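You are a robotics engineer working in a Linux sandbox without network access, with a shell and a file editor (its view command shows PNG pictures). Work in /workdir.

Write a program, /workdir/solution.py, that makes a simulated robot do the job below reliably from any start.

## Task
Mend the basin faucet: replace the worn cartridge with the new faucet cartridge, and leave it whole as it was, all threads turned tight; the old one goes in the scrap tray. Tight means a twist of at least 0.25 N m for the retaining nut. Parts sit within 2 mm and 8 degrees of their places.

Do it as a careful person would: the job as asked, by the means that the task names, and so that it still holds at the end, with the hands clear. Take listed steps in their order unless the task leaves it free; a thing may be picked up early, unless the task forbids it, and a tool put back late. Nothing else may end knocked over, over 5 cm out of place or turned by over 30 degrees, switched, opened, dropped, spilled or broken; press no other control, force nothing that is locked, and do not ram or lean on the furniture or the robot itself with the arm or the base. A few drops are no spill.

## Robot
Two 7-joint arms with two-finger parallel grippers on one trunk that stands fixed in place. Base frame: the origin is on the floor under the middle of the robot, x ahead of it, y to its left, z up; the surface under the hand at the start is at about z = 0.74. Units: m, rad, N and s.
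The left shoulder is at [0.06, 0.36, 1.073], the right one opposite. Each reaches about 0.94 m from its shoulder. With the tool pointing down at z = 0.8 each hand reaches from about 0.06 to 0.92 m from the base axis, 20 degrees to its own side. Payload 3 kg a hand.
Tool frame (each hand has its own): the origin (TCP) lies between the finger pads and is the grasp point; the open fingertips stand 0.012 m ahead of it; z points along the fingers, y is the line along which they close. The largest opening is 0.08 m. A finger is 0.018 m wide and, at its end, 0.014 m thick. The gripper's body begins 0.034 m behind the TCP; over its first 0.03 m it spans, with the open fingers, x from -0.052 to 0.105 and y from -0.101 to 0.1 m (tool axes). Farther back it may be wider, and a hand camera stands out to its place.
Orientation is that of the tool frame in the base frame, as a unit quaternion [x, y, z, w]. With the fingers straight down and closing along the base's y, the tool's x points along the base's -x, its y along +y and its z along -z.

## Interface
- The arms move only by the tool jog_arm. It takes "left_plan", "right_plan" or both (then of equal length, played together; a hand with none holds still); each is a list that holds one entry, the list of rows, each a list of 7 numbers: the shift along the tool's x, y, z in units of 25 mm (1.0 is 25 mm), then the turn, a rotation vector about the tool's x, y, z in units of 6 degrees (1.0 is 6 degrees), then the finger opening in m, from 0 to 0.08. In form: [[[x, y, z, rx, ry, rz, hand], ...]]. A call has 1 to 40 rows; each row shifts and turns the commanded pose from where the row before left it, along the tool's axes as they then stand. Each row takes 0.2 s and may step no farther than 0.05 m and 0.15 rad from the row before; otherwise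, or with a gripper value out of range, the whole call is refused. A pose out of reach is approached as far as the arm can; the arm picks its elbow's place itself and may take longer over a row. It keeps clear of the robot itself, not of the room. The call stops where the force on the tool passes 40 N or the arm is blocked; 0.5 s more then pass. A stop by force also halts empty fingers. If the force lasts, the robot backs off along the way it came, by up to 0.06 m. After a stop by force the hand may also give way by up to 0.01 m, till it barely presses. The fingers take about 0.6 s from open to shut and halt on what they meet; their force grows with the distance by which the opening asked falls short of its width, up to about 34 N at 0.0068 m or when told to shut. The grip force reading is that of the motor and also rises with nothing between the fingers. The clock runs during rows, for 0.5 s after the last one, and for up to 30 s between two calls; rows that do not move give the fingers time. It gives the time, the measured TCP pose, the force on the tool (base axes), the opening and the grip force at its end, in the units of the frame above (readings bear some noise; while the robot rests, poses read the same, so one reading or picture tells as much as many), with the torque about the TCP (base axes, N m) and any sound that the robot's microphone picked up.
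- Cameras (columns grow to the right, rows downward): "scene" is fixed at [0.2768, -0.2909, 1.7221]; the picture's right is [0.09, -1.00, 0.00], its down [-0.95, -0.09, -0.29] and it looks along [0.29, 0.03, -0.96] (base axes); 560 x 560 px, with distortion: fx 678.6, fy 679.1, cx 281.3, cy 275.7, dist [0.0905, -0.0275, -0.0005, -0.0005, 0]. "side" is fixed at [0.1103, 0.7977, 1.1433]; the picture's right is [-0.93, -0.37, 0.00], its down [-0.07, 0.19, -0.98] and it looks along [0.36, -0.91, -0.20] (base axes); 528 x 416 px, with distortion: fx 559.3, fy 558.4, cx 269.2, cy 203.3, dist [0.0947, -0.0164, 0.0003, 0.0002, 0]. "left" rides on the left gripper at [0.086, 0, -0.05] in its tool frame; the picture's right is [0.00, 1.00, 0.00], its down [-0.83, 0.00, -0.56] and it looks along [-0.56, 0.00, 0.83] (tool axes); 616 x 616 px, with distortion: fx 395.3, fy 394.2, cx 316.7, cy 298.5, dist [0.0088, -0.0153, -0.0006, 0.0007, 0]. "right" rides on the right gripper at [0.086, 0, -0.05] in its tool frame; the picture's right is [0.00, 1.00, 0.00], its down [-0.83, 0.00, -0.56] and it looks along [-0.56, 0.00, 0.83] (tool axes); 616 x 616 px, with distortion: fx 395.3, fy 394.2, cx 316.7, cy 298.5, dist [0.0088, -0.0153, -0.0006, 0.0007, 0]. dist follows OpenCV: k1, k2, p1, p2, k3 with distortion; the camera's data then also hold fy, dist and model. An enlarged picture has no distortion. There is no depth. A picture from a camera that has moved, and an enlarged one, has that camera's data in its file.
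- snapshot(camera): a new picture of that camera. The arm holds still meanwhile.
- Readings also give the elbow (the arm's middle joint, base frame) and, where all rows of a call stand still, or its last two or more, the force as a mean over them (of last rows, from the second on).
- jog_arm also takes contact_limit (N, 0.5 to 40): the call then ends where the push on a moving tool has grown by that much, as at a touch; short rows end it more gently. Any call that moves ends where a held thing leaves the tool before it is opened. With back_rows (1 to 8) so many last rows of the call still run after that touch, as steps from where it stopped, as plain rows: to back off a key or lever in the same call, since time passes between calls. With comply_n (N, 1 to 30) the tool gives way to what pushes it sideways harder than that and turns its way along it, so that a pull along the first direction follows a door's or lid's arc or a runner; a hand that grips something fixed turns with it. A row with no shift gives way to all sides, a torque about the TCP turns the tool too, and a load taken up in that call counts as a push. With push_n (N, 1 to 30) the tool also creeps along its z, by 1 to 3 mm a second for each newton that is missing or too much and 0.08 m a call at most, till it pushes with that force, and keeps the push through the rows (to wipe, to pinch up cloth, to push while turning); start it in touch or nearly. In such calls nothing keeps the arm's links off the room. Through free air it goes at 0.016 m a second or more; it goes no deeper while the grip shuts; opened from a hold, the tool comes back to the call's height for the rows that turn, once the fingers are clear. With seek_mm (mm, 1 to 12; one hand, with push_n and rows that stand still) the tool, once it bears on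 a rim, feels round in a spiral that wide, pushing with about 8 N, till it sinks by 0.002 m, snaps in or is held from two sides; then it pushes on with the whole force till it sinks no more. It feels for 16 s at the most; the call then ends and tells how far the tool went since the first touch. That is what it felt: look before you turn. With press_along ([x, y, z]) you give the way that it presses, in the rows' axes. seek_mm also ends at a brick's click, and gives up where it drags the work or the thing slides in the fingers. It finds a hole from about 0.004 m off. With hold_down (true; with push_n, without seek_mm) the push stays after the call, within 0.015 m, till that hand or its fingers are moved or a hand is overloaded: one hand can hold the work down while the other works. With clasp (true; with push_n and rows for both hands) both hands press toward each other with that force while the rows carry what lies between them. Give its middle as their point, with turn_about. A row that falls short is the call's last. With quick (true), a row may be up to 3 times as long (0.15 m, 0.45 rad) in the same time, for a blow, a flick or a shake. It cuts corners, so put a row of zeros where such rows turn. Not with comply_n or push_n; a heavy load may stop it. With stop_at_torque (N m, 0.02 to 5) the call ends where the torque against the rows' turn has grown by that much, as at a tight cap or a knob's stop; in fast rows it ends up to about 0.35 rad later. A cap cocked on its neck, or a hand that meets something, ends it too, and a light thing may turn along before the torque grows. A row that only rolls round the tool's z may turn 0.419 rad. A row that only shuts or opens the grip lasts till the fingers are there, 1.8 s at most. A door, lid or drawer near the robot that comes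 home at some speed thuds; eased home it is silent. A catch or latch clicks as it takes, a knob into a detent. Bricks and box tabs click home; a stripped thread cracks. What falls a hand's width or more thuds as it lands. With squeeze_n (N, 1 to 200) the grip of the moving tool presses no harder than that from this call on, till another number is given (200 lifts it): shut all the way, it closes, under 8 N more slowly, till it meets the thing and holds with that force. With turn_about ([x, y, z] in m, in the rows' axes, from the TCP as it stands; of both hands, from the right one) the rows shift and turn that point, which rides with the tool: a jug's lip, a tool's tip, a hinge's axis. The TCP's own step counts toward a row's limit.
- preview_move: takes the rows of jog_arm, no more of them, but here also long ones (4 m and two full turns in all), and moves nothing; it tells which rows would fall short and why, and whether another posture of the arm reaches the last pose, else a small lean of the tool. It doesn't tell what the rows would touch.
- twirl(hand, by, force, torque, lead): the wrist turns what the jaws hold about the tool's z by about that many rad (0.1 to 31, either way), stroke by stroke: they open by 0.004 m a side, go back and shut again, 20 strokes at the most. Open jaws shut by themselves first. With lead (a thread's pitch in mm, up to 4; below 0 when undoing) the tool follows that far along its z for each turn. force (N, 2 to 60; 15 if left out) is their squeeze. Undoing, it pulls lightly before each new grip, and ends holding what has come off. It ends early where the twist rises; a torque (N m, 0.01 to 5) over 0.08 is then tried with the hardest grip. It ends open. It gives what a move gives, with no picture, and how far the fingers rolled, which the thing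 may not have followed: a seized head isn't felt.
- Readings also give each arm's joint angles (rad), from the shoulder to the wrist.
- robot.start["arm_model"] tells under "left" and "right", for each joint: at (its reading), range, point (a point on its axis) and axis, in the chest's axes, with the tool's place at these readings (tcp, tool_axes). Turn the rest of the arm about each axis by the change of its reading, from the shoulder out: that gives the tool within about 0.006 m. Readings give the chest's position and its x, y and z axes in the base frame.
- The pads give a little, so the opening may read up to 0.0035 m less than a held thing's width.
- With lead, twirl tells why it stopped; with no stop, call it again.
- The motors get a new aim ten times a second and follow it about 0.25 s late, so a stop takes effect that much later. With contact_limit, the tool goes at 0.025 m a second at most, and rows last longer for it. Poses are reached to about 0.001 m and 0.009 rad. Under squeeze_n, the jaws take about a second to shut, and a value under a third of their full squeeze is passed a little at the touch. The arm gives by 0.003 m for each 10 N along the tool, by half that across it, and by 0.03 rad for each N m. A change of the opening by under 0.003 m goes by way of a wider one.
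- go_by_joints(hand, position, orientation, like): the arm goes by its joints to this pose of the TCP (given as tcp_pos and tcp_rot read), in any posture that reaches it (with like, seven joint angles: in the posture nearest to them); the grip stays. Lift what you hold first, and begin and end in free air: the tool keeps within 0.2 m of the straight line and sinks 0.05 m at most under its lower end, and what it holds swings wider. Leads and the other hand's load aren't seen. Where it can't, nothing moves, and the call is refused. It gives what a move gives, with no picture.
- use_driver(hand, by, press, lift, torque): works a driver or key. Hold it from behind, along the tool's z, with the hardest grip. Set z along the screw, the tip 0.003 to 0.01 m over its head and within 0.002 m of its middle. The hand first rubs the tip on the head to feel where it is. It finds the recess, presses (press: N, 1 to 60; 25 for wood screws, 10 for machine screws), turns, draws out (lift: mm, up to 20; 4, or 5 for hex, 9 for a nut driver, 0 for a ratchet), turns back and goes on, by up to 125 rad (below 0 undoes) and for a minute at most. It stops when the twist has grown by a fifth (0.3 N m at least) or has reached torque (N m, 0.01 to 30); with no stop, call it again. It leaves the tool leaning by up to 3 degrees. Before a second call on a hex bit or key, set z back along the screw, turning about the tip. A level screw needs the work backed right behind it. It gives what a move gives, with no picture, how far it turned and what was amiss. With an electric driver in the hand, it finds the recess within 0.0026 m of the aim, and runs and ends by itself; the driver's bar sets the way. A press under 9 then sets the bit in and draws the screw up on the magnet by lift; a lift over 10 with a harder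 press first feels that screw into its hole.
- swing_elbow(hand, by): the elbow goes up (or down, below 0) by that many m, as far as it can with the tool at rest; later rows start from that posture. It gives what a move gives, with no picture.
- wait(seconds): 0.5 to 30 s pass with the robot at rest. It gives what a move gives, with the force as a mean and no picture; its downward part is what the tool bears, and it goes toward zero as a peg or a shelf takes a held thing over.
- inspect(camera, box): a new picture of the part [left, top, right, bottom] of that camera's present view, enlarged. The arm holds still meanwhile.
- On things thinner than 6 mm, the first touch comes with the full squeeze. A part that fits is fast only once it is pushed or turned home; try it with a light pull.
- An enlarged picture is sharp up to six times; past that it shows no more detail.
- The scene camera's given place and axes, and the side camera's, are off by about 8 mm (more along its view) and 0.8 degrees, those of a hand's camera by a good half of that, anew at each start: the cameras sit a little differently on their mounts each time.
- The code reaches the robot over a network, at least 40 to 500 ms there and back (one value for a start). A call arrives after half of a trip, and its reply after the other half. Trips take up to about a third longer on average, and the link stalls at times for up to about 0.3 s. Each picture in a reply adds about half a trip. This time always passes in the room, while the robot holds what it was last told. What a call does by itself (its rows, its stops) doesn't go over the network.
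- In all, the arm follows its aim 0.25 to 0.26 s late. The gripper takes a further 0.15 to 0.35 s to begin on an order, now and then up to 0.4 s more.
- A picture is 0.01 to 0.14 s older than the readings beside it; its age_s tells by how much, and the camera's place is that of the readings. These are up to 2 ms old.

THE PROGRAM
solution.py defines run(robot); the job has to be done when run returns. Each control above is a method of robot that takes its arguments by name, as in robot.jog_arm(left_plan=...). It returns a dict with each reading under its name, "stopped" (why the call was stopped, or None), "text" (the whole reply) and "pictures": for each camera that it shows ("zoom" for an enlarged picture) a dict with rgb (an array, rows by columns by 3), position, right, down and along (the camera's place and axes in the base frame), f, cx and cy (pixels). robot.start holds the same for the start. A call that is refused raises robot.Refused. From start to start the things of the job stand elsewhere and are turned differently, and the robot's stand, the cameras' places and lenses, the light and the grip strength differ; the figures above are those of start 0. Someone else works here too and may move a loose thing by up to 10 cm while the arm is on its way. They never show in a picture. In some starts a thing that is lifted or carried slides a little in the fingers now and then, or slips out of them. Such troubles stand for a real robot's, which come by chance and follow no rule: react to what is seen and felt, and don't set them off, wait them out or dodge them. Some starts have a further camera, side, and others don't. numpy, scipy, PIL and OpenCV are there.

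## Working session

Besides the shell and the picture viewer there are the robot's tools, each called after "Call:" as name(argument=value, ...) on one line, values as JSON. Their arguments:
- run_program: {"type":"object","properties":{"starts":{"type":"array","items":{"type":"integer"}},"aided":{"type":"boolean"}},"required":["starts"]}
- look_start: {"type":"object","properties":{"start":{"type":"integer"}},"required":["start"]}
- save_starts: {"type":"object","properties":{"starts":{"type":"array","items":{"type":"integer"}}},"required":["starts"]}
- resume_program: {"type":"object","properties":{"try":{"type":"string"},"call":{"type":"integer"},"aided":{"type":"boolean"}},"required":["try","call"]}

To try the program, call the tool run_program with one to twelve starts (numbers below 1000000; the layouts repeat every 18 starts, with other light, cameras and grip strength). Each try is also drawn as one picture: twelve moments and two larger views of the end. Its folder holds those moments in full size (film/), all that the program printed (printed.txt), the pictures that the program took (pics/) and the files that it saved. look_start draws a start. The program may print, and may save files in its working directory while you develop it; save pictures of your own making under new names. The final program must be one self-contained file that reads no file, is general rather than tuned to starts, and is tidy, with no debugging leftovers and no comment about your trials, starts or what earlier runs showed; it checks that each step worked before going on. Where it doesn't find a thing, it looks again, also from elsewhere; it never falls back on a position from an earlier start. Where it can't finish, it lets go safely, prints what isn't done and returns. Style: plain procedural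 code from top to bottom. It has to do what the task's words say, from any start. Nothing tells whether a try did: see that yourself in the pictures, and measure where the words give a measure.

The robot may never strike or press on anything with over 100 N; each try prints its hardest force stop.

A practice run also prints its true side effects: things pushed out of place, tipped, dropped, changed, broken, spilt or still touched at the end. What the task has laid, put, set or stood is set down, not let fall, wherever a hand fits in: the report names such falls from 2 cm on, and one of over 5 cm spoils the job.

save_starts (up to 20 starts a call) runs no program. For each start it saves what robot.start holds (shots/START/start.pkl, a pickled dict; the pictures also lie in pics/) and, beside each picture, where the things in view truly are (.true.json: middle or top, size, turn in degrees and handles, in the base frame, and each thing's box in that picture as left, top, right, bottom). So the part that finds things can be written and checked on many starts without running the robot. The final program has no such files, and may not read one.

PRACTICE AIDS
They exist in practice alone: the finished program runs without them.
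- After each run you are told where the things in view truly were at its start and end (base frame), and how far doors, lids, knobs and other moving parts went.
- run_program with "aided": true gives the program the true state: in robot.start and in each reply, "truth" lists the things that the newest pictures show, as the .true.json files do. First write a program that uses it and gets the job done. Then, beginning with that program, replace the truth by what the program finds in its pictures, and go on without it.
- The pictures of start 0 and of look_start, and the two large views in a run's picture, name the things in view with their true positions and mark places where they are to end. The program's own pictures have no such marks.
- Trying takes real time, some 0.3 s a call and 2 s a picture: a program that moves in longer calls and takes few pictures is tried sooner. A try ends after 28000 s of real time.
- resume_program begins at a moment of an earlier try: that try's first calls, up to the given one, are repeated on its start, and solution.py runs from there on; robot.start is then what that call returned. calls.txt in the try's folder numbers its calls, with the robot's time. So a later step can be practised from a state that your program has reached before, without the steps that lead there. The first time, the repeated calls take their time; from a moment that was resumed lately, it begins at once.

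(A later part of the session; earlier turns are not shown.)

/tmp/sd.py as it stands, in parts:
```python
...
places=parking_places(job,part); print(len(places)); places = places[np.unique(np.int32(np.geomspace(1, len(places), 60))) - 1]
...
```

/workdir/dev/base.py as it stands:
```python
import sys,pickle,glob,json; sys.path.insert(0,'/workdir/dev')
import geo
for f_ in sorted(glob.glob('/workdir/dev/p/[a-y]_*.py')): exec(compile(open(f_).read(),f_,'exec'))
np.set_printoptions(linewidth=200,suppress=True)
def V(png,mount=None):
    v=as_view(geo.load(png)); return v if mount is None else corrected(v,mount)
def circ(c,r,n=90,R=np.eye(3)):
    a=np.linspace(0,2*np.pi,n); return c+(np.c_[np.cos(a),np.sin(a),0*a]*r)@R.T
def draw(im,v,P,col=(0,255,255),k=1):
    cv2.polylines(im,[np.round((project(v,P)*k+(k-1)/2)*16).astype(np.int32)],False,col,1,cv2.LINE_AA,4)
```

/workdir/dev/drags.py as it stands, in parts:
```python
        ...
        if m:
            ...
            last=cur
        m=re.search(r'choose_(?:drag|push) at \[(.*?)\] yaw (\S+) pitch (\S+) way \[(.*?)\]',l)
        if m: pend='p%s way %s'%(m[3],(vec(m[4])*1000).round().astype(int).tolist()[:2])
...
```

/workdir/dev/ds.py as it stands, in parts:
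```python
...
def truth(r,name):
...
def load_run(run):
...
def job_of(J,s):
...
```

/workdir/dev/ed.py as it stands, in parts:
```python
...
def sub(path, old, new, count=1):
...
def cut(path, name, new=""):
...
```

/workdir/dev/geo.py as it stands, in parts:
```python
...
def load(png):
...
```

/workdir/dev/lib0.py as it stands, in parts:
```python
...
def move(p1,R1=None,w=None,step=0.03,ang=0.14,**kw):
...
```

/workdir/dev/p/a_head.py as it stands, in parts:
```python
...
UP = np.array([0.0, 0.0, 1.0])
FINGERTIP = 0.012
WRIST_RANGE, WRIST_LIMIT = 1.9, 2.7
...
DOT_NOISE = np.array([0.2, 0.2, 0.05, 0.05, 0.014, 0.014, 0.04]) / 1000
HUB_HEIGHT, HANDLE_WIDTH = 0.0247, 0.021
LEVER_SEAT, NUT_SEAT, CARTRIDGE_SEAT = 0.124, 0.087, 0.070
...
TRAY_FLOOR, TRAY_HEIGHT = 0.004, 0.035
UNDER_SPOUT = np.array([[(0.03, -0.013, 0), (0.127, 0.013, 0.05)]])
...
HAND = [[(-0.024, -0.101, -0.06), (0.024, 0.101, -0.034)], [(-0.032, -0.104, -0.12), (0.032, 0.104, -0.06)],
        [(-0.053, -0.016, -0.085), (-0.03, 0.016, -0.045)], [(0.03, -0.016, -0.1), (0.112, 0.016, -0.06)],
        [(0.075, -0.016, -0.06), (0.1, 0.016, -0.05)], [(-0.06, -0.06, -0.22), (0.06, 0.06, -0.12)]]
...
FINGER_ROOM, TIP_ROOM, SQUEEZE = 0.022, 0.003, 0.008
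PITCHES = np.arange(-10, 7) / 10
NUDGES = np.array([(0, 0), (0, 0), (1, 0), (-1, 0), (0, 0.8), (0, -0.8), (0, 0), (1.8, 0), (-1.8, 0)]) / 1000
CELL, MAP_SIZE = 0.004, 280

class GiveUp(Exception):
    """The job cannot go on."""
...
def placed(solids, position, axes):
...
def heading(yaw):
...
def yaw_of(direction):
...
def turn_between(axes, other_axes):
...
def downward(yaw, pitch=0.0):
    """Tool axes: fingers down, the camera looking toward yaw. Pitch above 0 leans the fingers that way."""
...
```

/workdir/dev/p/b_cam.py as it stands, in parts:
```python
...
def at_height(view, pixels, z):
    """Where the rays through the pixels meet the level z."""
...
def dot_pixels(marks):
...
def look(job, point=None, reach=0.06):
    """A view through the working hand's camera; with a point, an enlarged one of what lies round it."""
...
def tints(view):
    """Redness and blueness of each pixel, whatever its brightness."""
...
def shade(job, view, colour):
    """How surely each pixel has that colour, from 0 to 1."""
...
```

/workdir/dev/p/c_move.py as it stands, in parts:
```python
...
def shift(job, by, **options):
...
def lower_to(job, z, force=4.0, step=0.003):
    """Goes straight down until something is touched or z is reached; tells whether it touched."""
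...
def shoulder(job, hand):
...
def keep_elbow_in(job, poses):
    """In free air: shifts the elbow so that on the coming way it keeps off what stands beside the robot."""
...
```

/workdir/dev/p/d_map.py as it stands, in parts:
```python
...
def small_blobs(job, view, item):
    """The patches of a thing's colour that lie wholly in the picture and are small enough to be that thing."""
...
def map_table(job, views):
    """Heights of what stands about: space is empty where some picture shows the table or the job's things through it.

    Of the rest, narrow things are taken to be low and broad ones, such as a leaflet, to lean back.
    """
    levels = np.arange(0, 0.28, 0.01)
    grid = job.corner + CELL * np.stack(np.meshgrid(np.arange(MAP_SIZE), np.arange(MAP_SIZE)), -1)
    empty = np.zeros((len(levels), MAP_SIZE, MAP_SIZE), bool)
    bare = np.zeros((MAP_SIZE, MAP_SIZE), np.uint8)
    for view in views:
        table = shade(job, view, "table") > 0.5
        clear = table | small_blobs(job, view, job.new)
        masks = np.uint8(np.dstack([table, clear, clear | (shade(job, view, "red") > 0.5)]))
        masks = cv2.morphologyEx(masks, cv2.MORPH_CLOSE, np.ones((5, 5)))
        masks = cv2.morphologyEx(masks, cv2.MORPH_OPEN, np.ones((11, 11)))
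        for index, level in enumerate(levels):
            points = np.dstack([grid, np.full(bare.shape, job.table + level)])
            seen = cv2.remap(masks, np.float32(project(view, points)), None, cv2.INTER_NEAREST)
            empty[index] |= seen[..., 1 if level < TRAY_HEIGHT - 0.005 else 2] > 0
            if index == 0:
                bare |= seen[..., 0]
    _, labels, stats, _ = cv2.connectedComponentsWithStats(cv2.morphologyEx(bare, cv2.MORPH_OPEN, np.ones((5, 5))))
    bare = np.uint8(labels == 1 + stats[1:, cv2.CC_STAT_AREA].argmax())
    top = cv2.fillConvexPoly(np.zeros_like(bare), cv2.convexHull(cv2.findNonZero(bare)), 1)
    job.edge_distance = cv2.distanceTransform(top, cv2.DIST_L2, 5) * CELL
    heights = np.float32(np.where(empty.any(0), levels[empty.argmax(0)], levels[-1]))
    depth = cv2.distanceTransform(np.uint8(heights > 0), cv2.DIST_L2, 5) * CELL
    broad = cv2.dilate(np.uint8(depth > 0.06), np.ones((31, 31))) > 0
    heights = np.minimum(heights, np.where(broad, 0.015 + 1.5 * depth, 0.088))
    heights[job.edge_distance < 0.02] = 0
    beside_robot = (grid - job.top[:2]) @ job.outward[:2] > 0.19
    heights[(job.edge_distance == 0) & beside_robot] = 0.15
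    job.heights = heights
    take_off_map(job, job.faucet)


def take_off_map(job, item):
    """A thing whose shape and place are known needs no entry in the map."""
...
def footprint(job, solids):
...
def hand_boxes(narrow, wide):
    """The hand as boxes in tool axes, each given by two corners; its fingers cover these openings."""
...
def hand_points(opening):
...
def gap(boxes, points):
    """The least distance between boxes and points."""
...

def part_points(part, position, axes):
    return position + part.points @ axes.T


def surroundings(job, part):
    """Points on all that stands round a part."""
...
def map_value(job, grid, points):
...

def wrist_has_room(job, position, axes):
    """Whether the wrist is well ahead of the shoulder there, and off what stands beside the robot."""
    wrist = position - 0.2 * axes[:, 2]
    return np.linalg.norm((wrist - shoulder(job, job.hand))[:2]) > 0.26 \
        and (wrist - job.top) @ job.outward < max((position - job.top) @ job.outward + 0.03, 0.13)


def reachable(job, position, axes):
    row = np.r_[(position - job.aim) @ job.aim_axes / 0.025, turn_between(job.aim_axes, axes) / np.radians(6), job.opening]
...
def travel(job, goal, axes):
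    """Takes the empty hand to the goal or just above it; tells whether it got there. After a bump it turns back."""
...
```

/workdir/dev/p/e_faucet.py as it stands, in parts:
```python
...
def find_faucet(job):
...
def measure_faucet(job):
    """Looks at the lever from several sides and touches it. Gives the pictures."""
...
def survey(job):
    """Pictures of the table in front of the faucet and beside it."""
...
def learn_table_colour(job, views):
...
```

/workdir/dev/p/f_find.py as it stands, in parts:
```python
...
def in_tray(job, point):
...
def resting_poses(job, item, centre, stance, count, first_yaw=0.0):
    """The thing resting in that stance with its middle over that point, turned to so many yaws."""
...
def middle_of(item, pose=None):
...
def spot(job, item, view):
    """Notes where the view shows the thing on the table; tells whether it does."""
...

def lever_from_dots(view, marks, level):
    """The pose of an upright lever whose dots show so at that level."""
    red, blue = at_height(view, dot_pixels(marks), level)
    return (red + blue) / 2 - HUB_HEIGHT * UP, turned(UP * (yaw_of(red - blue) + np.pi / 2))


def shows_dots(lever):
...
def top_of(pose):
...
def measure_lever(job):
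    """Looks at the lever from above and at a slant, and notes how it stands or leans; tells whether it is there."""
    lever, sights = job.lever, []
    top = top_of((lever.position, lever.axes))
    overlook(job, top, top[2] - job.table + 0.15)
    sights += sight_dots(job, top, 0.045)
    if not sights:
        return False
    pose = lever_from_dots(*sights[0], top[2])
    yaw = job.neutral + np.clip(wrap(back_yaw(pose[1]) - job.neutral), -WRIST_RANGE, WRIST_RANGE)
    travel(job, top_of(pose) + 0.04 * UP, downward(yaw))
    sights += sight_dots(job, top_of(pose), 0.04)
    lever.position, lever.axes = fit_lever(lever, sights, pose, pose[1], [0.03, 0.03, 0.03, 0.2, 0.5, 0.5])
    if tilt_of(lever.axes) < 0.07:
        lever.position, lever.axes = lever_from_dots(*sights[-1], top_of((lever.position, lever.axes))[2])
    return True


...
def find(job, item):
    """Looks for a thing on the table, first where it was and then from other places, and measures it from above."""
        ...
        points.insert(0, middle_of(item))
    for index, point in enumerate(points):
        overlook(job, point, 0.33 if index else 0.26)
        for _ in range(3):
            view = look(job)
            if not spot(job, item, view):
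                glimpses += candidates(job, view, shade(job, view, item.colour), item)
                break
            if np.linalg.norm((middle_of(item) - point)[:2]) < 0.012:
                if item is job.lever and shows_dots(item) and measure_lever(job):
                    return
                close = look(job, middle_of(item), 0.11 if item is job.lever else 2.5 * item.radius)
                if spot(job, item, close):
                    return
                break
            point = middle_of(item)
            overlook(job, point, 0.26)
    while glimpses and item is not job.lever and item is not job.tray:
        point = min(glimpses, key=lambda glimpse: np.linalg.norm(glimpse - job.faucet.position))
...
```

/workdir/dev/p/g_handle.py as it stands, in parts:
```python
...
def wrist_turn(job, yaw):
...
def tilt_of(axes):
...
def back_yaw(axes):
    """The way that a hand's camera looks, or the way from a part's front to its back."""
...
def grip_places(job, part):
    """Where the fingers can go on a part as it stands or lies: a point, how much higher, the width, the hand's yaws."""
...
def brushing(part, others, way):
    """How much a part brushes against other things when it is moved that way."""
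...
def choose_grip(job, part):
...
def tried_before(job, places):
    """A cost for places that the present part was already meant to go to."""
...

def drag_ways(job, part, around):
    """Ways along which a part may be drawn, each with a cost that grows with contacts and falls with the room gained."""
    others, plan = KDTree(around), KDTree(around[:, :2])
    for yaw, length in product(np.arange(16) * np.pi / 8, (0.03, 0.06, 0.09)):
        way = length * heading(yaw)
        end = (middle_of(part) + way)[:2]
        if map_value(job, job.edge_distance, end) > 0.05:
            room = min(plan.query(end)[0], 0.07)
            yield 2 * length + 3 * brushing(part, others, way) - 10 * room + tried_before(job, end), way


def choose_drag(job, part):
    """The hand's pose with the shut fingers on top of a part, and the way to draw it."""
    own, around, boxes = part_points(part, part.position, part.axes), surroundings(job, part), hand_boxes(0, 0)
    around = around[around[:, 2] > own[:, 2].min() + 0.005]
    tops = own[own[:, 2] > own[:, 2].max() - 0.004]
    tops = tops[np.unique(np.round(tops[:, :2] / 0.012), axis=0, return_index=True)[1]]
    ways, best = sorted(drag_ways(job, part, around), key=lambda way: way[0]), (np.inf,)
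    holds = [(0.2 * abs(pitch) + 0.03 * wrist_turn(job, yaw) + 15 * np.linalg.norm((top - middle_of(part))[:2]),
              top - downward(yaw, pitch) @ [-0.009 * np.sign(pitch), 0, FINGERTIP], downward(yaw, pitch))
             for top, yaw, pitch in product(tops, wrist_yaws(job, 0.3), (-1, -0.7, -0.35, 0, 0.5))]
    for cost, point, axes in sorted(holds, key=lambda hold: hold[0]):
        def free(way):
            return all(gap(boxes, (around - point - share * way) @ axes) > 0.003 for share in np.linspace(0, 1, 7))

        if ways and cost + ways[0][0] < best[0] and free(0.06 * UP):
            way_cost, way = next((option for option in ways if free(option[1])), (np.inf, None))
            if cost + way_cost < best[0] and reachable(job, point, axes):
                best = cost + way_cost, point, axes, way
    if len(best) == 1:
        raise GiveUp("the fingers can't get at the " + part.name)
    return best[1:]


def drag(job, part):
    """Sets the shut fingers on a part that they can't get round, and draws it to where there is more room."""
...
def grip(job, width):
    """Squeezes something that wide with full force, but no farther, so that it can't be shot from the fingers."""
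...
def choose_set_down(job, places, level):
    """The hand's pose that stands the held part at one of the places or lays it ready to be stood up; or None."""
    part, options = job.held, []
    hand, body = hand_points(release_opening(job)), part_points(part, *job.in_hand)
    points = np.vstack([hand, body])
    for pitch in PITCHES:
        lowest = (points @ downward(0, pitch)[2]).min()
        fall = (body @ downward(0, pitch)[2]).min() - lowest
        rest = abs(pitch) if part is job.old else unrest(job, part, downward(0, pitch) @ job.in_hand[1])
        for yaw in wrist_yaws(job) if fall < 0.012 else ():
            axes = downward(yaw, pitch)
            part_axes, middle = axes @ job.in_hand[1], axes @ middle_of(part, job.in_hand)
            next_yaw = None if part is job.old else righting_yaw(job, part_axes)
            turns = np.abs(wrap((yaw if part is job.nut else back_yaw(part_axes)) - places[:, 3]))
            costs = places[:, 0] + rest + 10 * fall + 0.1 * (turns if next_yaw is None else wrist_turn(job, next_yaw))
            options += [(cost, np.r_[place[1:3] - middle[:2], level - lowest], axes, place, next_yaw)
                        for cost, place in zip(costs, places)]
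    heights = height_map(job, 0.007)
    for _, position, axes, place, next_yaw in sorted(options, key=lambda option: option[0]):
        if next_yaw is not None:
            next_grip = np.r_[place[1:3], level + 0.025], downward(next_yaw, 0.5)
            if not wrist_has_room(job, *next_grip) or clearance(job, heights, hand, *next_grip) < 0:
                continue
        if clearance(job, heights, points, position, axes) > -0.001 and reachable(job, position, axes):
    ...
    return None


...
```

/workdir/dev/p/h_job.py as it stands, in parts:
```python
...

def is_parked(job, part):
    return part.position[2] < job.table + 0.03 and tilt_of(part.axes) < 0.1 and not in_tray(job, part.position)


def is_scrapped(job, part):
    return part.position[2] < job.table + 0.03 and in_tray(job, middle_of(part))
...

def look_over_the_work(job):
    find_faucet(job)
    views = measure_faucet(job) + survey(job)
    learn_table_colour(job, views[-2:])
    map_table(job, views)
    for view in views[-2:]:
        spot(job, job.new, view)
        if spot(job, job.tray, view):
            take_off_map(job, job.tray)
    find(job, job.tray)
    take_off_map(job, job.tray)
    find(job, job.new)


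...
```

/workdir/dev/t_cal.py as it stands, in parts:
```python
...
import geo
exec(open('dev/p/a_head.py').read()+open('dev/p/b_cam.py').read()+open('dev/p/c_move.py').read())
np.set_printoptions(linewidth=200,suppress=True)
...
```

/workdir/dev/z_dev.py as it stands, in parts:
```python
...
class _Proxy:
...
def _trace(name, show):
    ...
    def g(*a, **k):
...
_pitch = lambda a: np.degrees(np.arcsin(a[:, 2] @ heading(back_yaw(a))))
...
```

View /tmp/m.png

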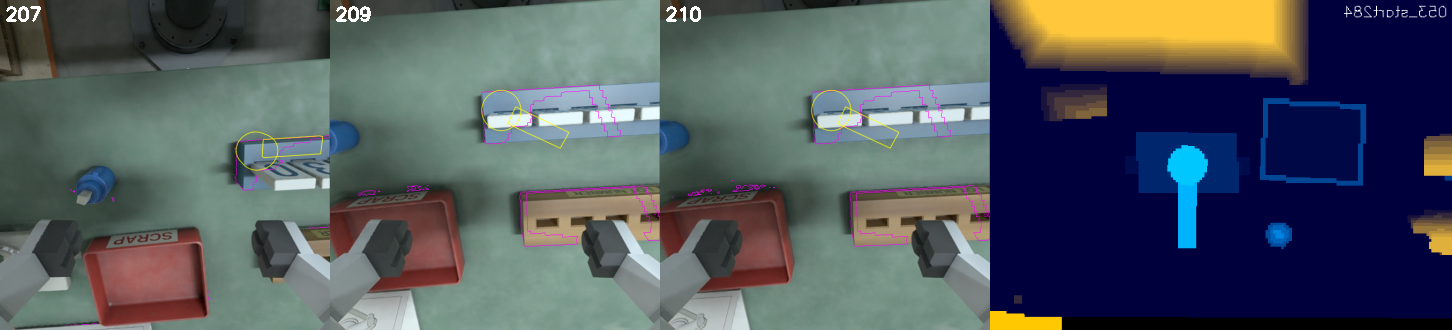

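```bash
cd /workdir && cat > dev/t_blob.py <<'EOF'
exec(open('/workdir/dev/ds.py').read())
for run in sorted(glob.glob('runs/05[23]*/calls.pkl')+glob.glob('runs/049*/calls.pkl')):
    S,J=load_run(run[:-10]); S=[s for s in S if s.cam==J['hand'] and s.kind=='snapshot'][:8]
    job=SimpleNamespace(**J); T=None
    for s in S[::-1]: T=T or truth(s.reply,'new cartridge')
    a,b=[],[]
    for s in S:
        v=s.view; small=small_blobs(job,v,job.new)&(shade(job,v,'blue')>0.5)
        red, blue = np.moveaxis(tints(v) - job.table_tint, 2, 0); ex=blue-0.6*red
        n,l,st,mid=cv2.connectedComponentsWithStats(np.uint8(small))
        for k in range(1,n):
            if st[k,4]<60: continue
            p=at_height(v,mid[k],job.table+0.024); q=(p-job.faucet.position)@job.faucet.axes
            if np.linalg.norm((p-T[0])[:2])<0.03: a.append(np.percentile(ex[l==k],75))
            elif q[1]<-0.3: b.append(np.percentile(ex[l==k],75))
    print(run[5:17],'new %d min %.2f'%(len(a),min(a,default=9)),'holder %d max %.2f'%(len(b),max(b,default=0)))
EOF
python dev/t_blob.py
```

```text
049_start239 new 1 min 0.87 holder 5 max 0.63
049_start249 new 4 min 0.72 holder 4 max 0.53
049_start250 new 2 min 0.82 holder 4 max 0.51
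049_start252 new 6 min 0.58 holder 4 max 0.51
049_start254 new 2 min 0.83 holder 3 max 0.49
049_start256 new 2 min 0.80 holder 3 max 0.51
049_start257 new 1 min 0.85 holder 4 max 0.54
049_start259 new 3 min 0.87 holder 4 max 0.50
052_start272 new 2 min 0.82 holder 2 max 0.50
052_start273 new 4 min 0.97 holder 4 max 0.52
052_start275 new 1 min 0.84 holder 4 max 0.56
052_start276 new 3 min 0.61 holder 3 max 0.53
052_start277 new 3 min 0.90 holder 4 max 0.52
052_start278 new 1 min 0.90 holder 4 max 0.45
052_start281 new 2 min 0.87 holder 4 max 0.54
052_start282 new 5 min 0.42 holder 3 max 0.49
052_start283 new 1 min 0.82 holder 2 max 0.49
053_start284 new 4 min 0.58 holder 3 max 0.58
053_start285 new 4 min 0.77 holder 4 max 0.73
053_start286 new 2 min 0.81 holder 3 max 0.52
053_start288 new 7 min 0.64 holder 4 max 0.45
053_start290 new 2 min 0.81 holder 4 max 0.49
053_start291 new 4 min 0.99 holder 5 max 0.53
053_start292 new 2 min 0.77 holder 4 max 0.50
053_start295 new 3 min 0.85 holder 4 max 0.51
```

```bash
cd /workdir && cat > /tmp/v.py <<'EOF'
exec(open('/workdir/dev/base.py').read())
ims=[]
for s,c in ((0,'side'),(0,'scene'),(2,'scene')):
    p=glob.glob('shots/%d/pics/*_%s.png'%(s,c))[0]; v=V(p)
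    T=json.load(open(glob.glob('shots/%d/pics/*_scene.true.json'%s)[0])); T=T if isinstance(T,list) else T['things']
    F=np.array([t for t in T if t['name']=='retaining nut'][0]['centre']); print(F)
    im=v.rgb[:,:,::-1].copy()
    for dx,dy,col in ((-0.27,-0.24,(0,255,255)),(-0.30,-0.27,(0,0,255))):
        draw(im,v,np.array([[F[0]+dx,F[1]+dy,z] for z in np.linspace(0,1.3,10)]),col)
    ims.append(cv2.resize(im,(int(im.shape[1]*480/im.shape[0]),480)))
cv2.imwrite('/tmp/m.png',np.hstack(ims))
EOF
python /tmp/v.py
```

```text
[ 0.64  -0.32   0.839]
[ 0.64  -0.32   0.839]
[ 0.64  -0.32   0.839]
```

View /tmp/m.png

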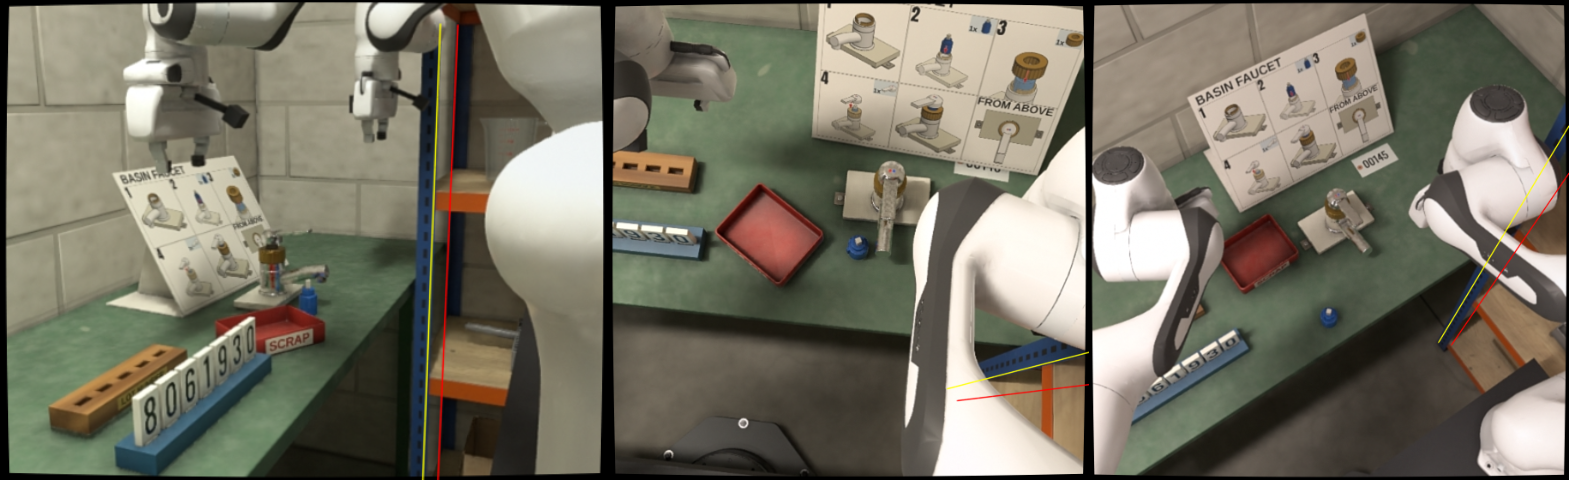

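```bash
cd /workdir && cp -r dev/p dev/p_v8 && cat > /tmp/e3.py <<'EOF'
exec(open('dev/ed.py').read())
# constants
sub('a_head.py','HUB_HEIGHT, HANDLE_WIDTH = 0.0247, 0.021','HUB_HEIGHT, HANDLE_WIDTH, LEAN_ON_HANDLE = 0.0247, 0.021, 0.37')
sub('a_head.py','PITCHES = np.arange(-10, 7) / 10\n','PITCHES = np.arange(-10, 7) / 10\nSHOVES = np.array([0.02, 0.035, 0.055, 0.08, 0.11])\n')
# map
cut('d_map.py','small_blobs')
sub('d_map.py','''    """Heights of what stands about: space is empty where some picture shows the table or the job's things through it.
''','''    """Heights of what stands about: space is empty where some picture shows the table or the tray through it.
''')
sub('d_map.py','''        clear = table | small_blobs(job, view, job.new)
        masks = np.uint8(np.dstack([table, clear, clear | (shade(job, view, "red") > 0.5)]))
''','''        masks = np.uint8(np.dstack([table, table | (shade(job, view, "red") > 0.5)]))
''')
sub('d_map.py','seen[..., 1 if level < TRAY_HEIGHT - 0.005 else 2] > 0','seen[..., 0 if level < TRAY_HEIGHT - 0.005 else 1] > 0')
sub('d_map.py','''    job.heights = heights
    take_off_map(job, job.faucet)
''','''    for item in (job.faucet, job.tray, job.new):
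        if item.position is not None:
            heights[cv2.dilate(footprint(job, placed(item.solids, item.position, item.axes)), np.ones((9, 9))) > 0] = 0
    job.heights = cv2.morphologyEx(heights, cv2.MORPH_OPEN, np.ones((3, 3)))
''')
sub('d_map.py','''    Of the rest, narrow things are taken to be low and broad ones, such as a leaflet, to lean back.
''','''    Of the rest, narrow things are taken to be low and broad ones, such as a leaflet, to lean back.
    Things whose shape and place are known are left out.
''')
cut('d_map.py','take_off_map')
sub('d_map.py','''def part_points(''','''def free_run(boxes, points, direction):
    """How far the boxes can go in that direction before they meet one of the points."""
    limits = (points - boxes[:, :, None]) / (direction + 1e-9)
    enter, leave = limits.min(1).max(2), limits.max(1).min(2)
    return max(enter[(enter < leave) & (leave > 0)].min(initial=1), 0)


def part_points(''')
cut('d_map.py','wrist_has_room','''
def wrist_has_room(job, position, axes):
    """Whether the wrist is well ahead of the shoulder there, and off what stands beside the robot before the table."""
    wrist = position - 0.2 * axes[:, 2]
    leeway = 0.1 + 0.55 * min(map_value(job, job.edge_distance, wrist), 0.15)
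    return np.linalg.norm((wrist - shoulder(job, job.hand))[:2]) > 0.26 \\
        and (wrist - job.top) @ job.outward < max((position - job.top) @ job.outward + 0.03, leeway)
''')
cut('h_job.py','look_over_the_work','''
def look_over_the_work(job):
    find_faucet(job)
    views = measure_faucet(job) + survey(job)
    learn_table_colour(job, views[-2:])
    map_table(job, views)
    for view, item in product(views[-2:], (job.new, job.tray)):
        spot(job, item, view)
    for item in (job.tray, job.new):
        find(job, item)
        views.append(look(job))
    map_table(job, views)
''')
cut('h_job.py','is_parked','''
def is_parked(job, part):
    return part.position[2] < job.table + 0.03 and not in_tray(job, part.position) \\
        and tilt_of(part.axes) < 0.1 + LEAN_ON_HANDLE * (part is job.lever)
''')
# lever
cut('f_find.py','lever_from_dots','''
def lever_from_dots(view, marks, level, lean=0.0):
    """The pose of the lever if its dots show so at that level and it leans so far toward its handle."""
    red, blue = at_height(view, dot_pixels(marks), level)
    axes = Rotation.from_euler("ZY", [yaw_of(red - blue) + np.pi / 2, lean]).as_matrix()
    return (red + blue) / 2 - HUB_HEIGHT * axes[:, 2], axes
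''')
sub('f_find.py','''    if tilt_of(lever.axes) < 0.07:
        lever.position, lever.axes = lever_from_dots(*sights[-1], top_of((lever.position, lever.axes))[2])
''','''    for lean in (0, LEAN_ON_HANDLE):
        pose = lever_from_dots(*sights[-1], top_of((lever.position, lever.axes))[2], lean)
        if (np.abs(turn_between(pose[1], lever.axes))[:2] < [0.17, 0.07]).all():
            lever.position, lever.axes = pose
''')
# under the spout
sub('f_find.py','''            if np.linalg.norm((middle_of(item) - point)[:2]) < 0.012:
                if item is job.lever and shows_dots(item) and measure_lever(job):
''','''            under_spout = gap(UNDER_SPOUT, [(middle_of(item) - job.faucet.position) @ job.faucet.axes]) < 0.012
            if under_spout or np.linalg.norm((middle_of(item) - point)[:2]) < 0.012:
                if item is job.lever and shows_dots(item) and not under_spout and measure_lever(job):
''')
# set-down near the edge
sub('g_handle.py','''    points = np.vstack([hand, body])
    for pitch in PITCHES:''','''    points, brink = np.vstack([hand, body]), np.maximum(0.1 - map_value(job, job.edge_distance, places[:, 1:3]), 0)
    for pitch in PITCHES:''')
sub('g_handle.py','''            costs = places[:, 0] + rest + 10 * fall + 0.1 * (turns if next_yaw is None else wrist_turn(job, next_yaw))
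''','''            costs = places[:, 0] + rest + 10 * fall + 10 * brink * abs(pitch) \\
                + 0.1 * (turns if next_yaw is None else wrist_turn(job, next_yaw))
''')
# shoving
cut('g_handle.py','drag_ways','''
def shove_costs(job, part, around, direction):
    """A cost for each length of shove in that direction. It grows with contacts and falls with the room for a grip."""
    others, plan, costs = KDTree(around), KDTree(around[:, :2]), []
    point, _, width, yaws = grip_places(job, part)[0]
    coming_down = hand_boxes(width, width + FINGER_ROOM) - [[0, 0, 0.1], [0, 0, 0]]
    for way in np.outer(SHOVES, direction):
        end = (middle_of(part) + way)[:2]
        room = max(gap(coming_down, (around - point - way) @ downward(yaw)) for yaw in yaws[::1 + len(yaws) // 8])
        edge = map_value(job, job.edge_distance, part_points(part, part.position + way, part.axes)).min()
        costs.append(3 * np.linalg.norm(way) + 3 * brushing(part, others, way) + tried_before(job, end)
                     + 60 * max(0.035 - edge, 0) - 80 * min(room, 0.012) - 10 * min(plan.query(end)[0], 0.07))
    return np.array(costs)


def shove_holds(job, part, direction):
    """Ways for the shut fingers to go at a part, from behind or onto its top: a cost, a pose to aim at, the approach."""
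    own, hand = part_points(part, part.position, part.axes), hand_points(0)
    low, high = own[:, 2].min(), own[:, 2].max()
    rolls = part is job.nut and abs(part.axes[2, 2]) < 0.17
    spots = [(10 * height + 0.5 * abs(aside) + 0.6 * rolls,
              middle_of(part) + aside * part.radius * np.cross(UP, direction), low + height, direction)
             for height, aside in product((0.004, 0.01, 0.024), (0, -0.6, 0.6)) if low + height < high - 0.008]
    spots.append((0.6, own[own[:, 2] > high - 0.002].mean(0), high, -UP))
    for yaw, pitch in product(job.yaw + np.arange(24) * np.pi / 12, PITCHES[1::3]):
        axes = downward(yaw, pitch)
        tip = np.r_[FINGERTIP * axes[:2, 2], (hand @ axes[2]).min()]
        for cost, point, level, approach in spots * (wrist_turn(job, yaw) < WRIST_RANGE):
            slant = abs(pitch) if approach[2] else max(-axes[:, 2] @ direction, 0)
            yield cost + slant + 0.2 * abs(pitch) + 0.03 * wrist_turn(job, yaw), np.r_[point[:2], level] - tip, axes, approach
''')
cut('g_handle.py','choose_drag','''
def choose_shove(job, part):
    """The hand's pose with the shut fingers just behind a part or over it, their way to it, and the way to shove it."""
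    own, around = part_points(part, part.position, part.axes), surroundings(job, part)
    around = around[around[:, 2] > own[:, 2].min() + 0.002]
    boxes, best = hand_boxes(0, 0) + [[-0.003], [0.003]], (np.inf,)
    directions = [(shove_costs(job, part, around, way), way) for way in map(heading, job.yaw + np.arange(16) * np.pi / 8)]
    for way_costs, direction in sorted(directions, key=lambda option: option[0].min()):
        for cost, aim, axes, approach in sorted(shove_holds(job, part, direction), key=lambda hold: hold[0]):
            def run(points, start, way, boxes=boxes):
                return free_run(boxes, (points - start) @ axes, way @ axes)

            if cost + way_costs.min() >= best[0]:
                break
            start = aim + approach * (run(own, aim - 0.12 * approach, approach, boxes[len(HAND):]) - 0.121)
            if np.linalg.norm(start - aim) > 0.12 or not wrist_has_room(job, start, axes):
                continue
            costs = np.where(SHOVES < run(around, start, direction), cost + way_costs, np.inf)
            if costs.min() < best[0] and all(
                    run(points, start, -axes[:, 2]) > 0.04 and run(points, start - 0.04 * axes[:, 2], UP) > 0.1
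                    for points in (own, around)) and reachable(job, start, axes):
                best = costs.min(), start, axes, approach, SHOVES[costs.argmin()] * direction
    if len(best) == 1:
        raise GiveUp("the fingers can't get at the " + part.name)
    return best[1:]
''')
cut('g_handle.py','drag','''
def shove(job, part):
    """Moves a part that the fingers can't get round to where there is more room."""
    start, axes, approach, way = choose_shove(job, part)
    job.tried_places.append((middle_of(part) + way)[:2])
    job.opening, entry = 0, start - 0.04 * axes[:, 2]
    if not travel(job, entry, axes):
        return
    keep_elbow_in(job, [(start, axes), (start + way, axes)])
    there = not move(job, (entry, axes), (start, axes), step=0.004, contact_limit=5)
    if there and approach[2]:
        lower_to(job, start[2] - 0.008, force=3, step=0.002)
        shift(job, way, step=0.004, push_n=5, press_along=(approach @ axes).tolist())
    elif there:
        shift(job, way, step=0.003, contact_limit=8)
        shift(job, -0.004 * approach, step=0.004)
    move(job, (job.aim - 0.04 * axes[:, 2], axes), step=0.005, contact_limit=12)
''')
sub('g_handle.py','        drag(job, part)\n','        shove(job, part)\n')
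EOF
python /tmp/e3.py && python - <<'EOF'
s=open('/workdir/dev/z_dev.py').read()
import re
s=re.sub(r'_trace\("choose_drag".*\n', '''_trace("choose_shove", lambda r, j, it: "at %s yaw %.0f pitch %.0f way %s %s" % (((r[0] - j.faucet.position) @ j.faucet.axes).round(3), np.degrees(back_yaw(r[1])), _pitch(r[1]), (r[3] @ j.faucet.axes).round(3), "TOP" if r[2][2] else ""))\n''', s)
open('/workdir/dev/z_dev.py','w').write(s)
EOF
sed -i 's/choose_drag/choose_shove/' dev/odd.sh dev/per.sh; sed -i 's/(?:drag|push)/(?:drag|shove)/' dev/drags.py
cat > dev/t_shove.py <<'EOF'
"""offline: plans shoves for parts placed near the spout"""
exec(open('/workdir/dev/ds.py').read())
import time
S,J=load_run('runs/053_start286'); s=[x for x in S if x.i>=128 and x.cam==J['hand']][0]; job=job_of(J,s); job.held=None
job.robot.start=pickle.load(open('shots/300/start.pkl','rb'))
reachable=wrist_has_room
F=job.faucet; loc=lambda p:((p-F.position)@F.axes*1000).round().astype(int).tolist()
print([(p.name,loc(p.position)) for p in job.parts])
cases=[('new',(75,-40),1,24),('new',(78,-33),1,6),('new',(95,0),1,0),('new',(68,24),1,113),('new',(70,5),1,90),('new',(85,0),1,45),('new',(62,50),1,-80),('nut',(70,44),0,0),('nut',(70,10),0,0),('nut',(83,50),1,0),('lever',(73,-28),1,57),('new',(-70,-225),1,0)]
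for name,(x,y),st,yaw in cases[int(sys.argv[1]):int(sys.argv[2])]:
    part=[p for p in job.parts if name in p.name][0]; keep=part.position,part.axes
    part.position,part.axes=resting_poses(job,part,F.position+F.axes@[x/1000,y/1000,0],part.stances[st],1,job.yaw+np.radians(yaw))[0]
    job.failed_grips=[];job.tried_places=[]
    print(name,'middle',loc(middle_of(part)),'axis',(part.axes[:,2]@F.axes).round(2))
    for k in range(4):
        t=time.time(); g=choose_grip(job,part); t1=time.time()-t
        if g: print('   grip cost %.2f way %d (%.0f s)'%(g.cost,g.way.any(),t1)); break
        t=time.time()
        try: start,axes,ap,way=choose_shove(job,part)
        except GiveUp: print('   GIVEUP %.0f s'%(time.time()-t)); break
        print('   shove from',loc(start),'yaw %.0f pitch %.0f'%(np.degrees(back_yaw(axes)),np.degrees(np.arcsin(axes[:,2]@heading(back_yaw(axes))))),'TOP'*bool(ap[2]),'way',(way@F.axes*1000).round()[:2],'(%.0f+%.0f s)'%(t1,time.time()-t))
        job.tried_places.append((middle_of(part)+way)[:2]); part.position=part.position+way-0.004*ap*(ap[2]==0)
    part.position,part.axes=keep
EOF
(python dev/t_shove.py 0 6 > /tmp/o1 2>&1 &  python dev/t_shove.py 6 12 > /tmp/o2 2>&1; wait); cat /tmp/o1 /tmp/o2
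```

```text
[('lever', [72, 87, 0]), ('nut', [150, 64, 0]), ('worn cartridge', [16, -189, 4]), ('new cartridge', [173, -125, 0])]
new middle [75, -40, 17] axis [0.91 0.41 0.  ]
Traceback (most recent call last):
  File "/workdir/dev/t_shove.py", line 19, in <module>
    try: start,axes,ap,way=choose_shove(job,part)
                           ~~~~~~~~~~~~^^^^^^^^^^
  File "/workdir/dev/p/g_handle.py", line 177, in choose_shove
    for cost, aim, axes, approach in sorted(shove_holds(job, part, direction), key=lambda hold: hold[0]):
                                     ~~~~~~^^^^^^^^^^^^^^^^^^^^^^^^^^^^^^^^^^^^^^^^^^^^^^^^^^^^^^^^^^^^^
  File "/workdir/dev/p/g_handle.py", line 165, in shove_holds
    for cost, point, level, approach in spots * (wrist_turn(job, yaw) < WRIST_RANGE):
                                        ~~~~~~^~~~~~~~~~~~~~~~~~~~~~~~~~~~~~~~~~~~~~
TypeError: can't multiply sequence by non-int of type 'numpy.bool'
[('lever', [72, 87, 0]), ('nut', [150, 64, 0]), ('worn cartridge', [16, -189, 4]), ('new cartridge', [173, -125, 0])]
new middle [62, 50, 17] axis [ 0.17 -0.98  0.  ]
Traceback (most recent call last):
  File "/workdir/dev/t_shove.py", line 19, in <module>
    try: start,axes,ap,way=choose_shove(job,part)
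                           ~~~~~~~~~~~~^^^^^^^^^^
  File "/workdir/dev/p/g_handle.py", line 177, in choose_shove
    for cost, aim, axes, approach in sorted(shove_holds(job, part, direction), key=lambda hold: hold[0]):
                                     ~~~~~~^^^^^^^^^^^^^^^^^^^^^^^^^^^^^^^^^^^^^^^^^^^^^^^^^^^^^^^^^^^^^
  File "/workdir/dev/p/g_handle.py", line 165, in shove_holds
    for cost, point, level, approach in spots * (wrist_turn(job, yaw) < WRIST_RANGE):
                                        ~~~~~~^~~~~~~~~~~~~~~~~~~~~~~~~~~~~~~~~~~~~~
TypeError: can't multiply sequence by non-int of type 'numpy.bool'
```

```bash
cd /workdir && ls dev dev/p && wc -l dev/p/* && ls runs | tail -5
```

```text
dev:
base.py
calls.py
cases.py
cyc.sh
drags.py
ds.py
e1.py
e2.py
e3.py
e4.py
e5.py
e6.py
e7.py
e8.py
ed.py
fake.py
geo.py
lg.sh
lib0.py
locked_048.py
mapview.py
mk.sh
mkres.py
mont.py
mount0.npy
odd.sh
p
p_v1
p_v2
p_v3
p_v4
p_v5
p_v6
p_v7
p_v8
per.sh
pics.py
seg.sh
sol_aided1.py
t_blob.py
t_brown.py
t_cal.py
t_col.py
t_dim.py
t_dots.py
t_face.py
t_glare.py
t_grip.py
t_hand.py
t_ik.py
t_lever.py
t_map.py
t_opt.py
t_park.py
t_perch.py
t_shove.py
t_spot.py
tr.py
x_aided1.py
x_aidlib.py
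x_drop.py
x_elbow.py
x_nut.py
x_perch.py
x_pos.py
x_pos2.py
x_probe.py
x_seek.py
x_stick.py
x_tip.py
x_torture.py
z_dev.py

dev/p:
a_head.py
b_cam.py
c_move.py
d_map.py
e_faucet.py
f_find.py
g_handle.py
h_job.py
  147 dev/p/a_head.py
  163 dev/p/b_cam.py
  154 dev/p/c_move.py
  162 dev/p/d_map.py
  119 dev/p/e_faucet.py
  470 dev/p/f_find.py
  443 dev/p/g_handle.py
  202 dev/p/h_job.py
 1860 total
054_start272
054_start273
054_start284
055_start272
055_start286
```

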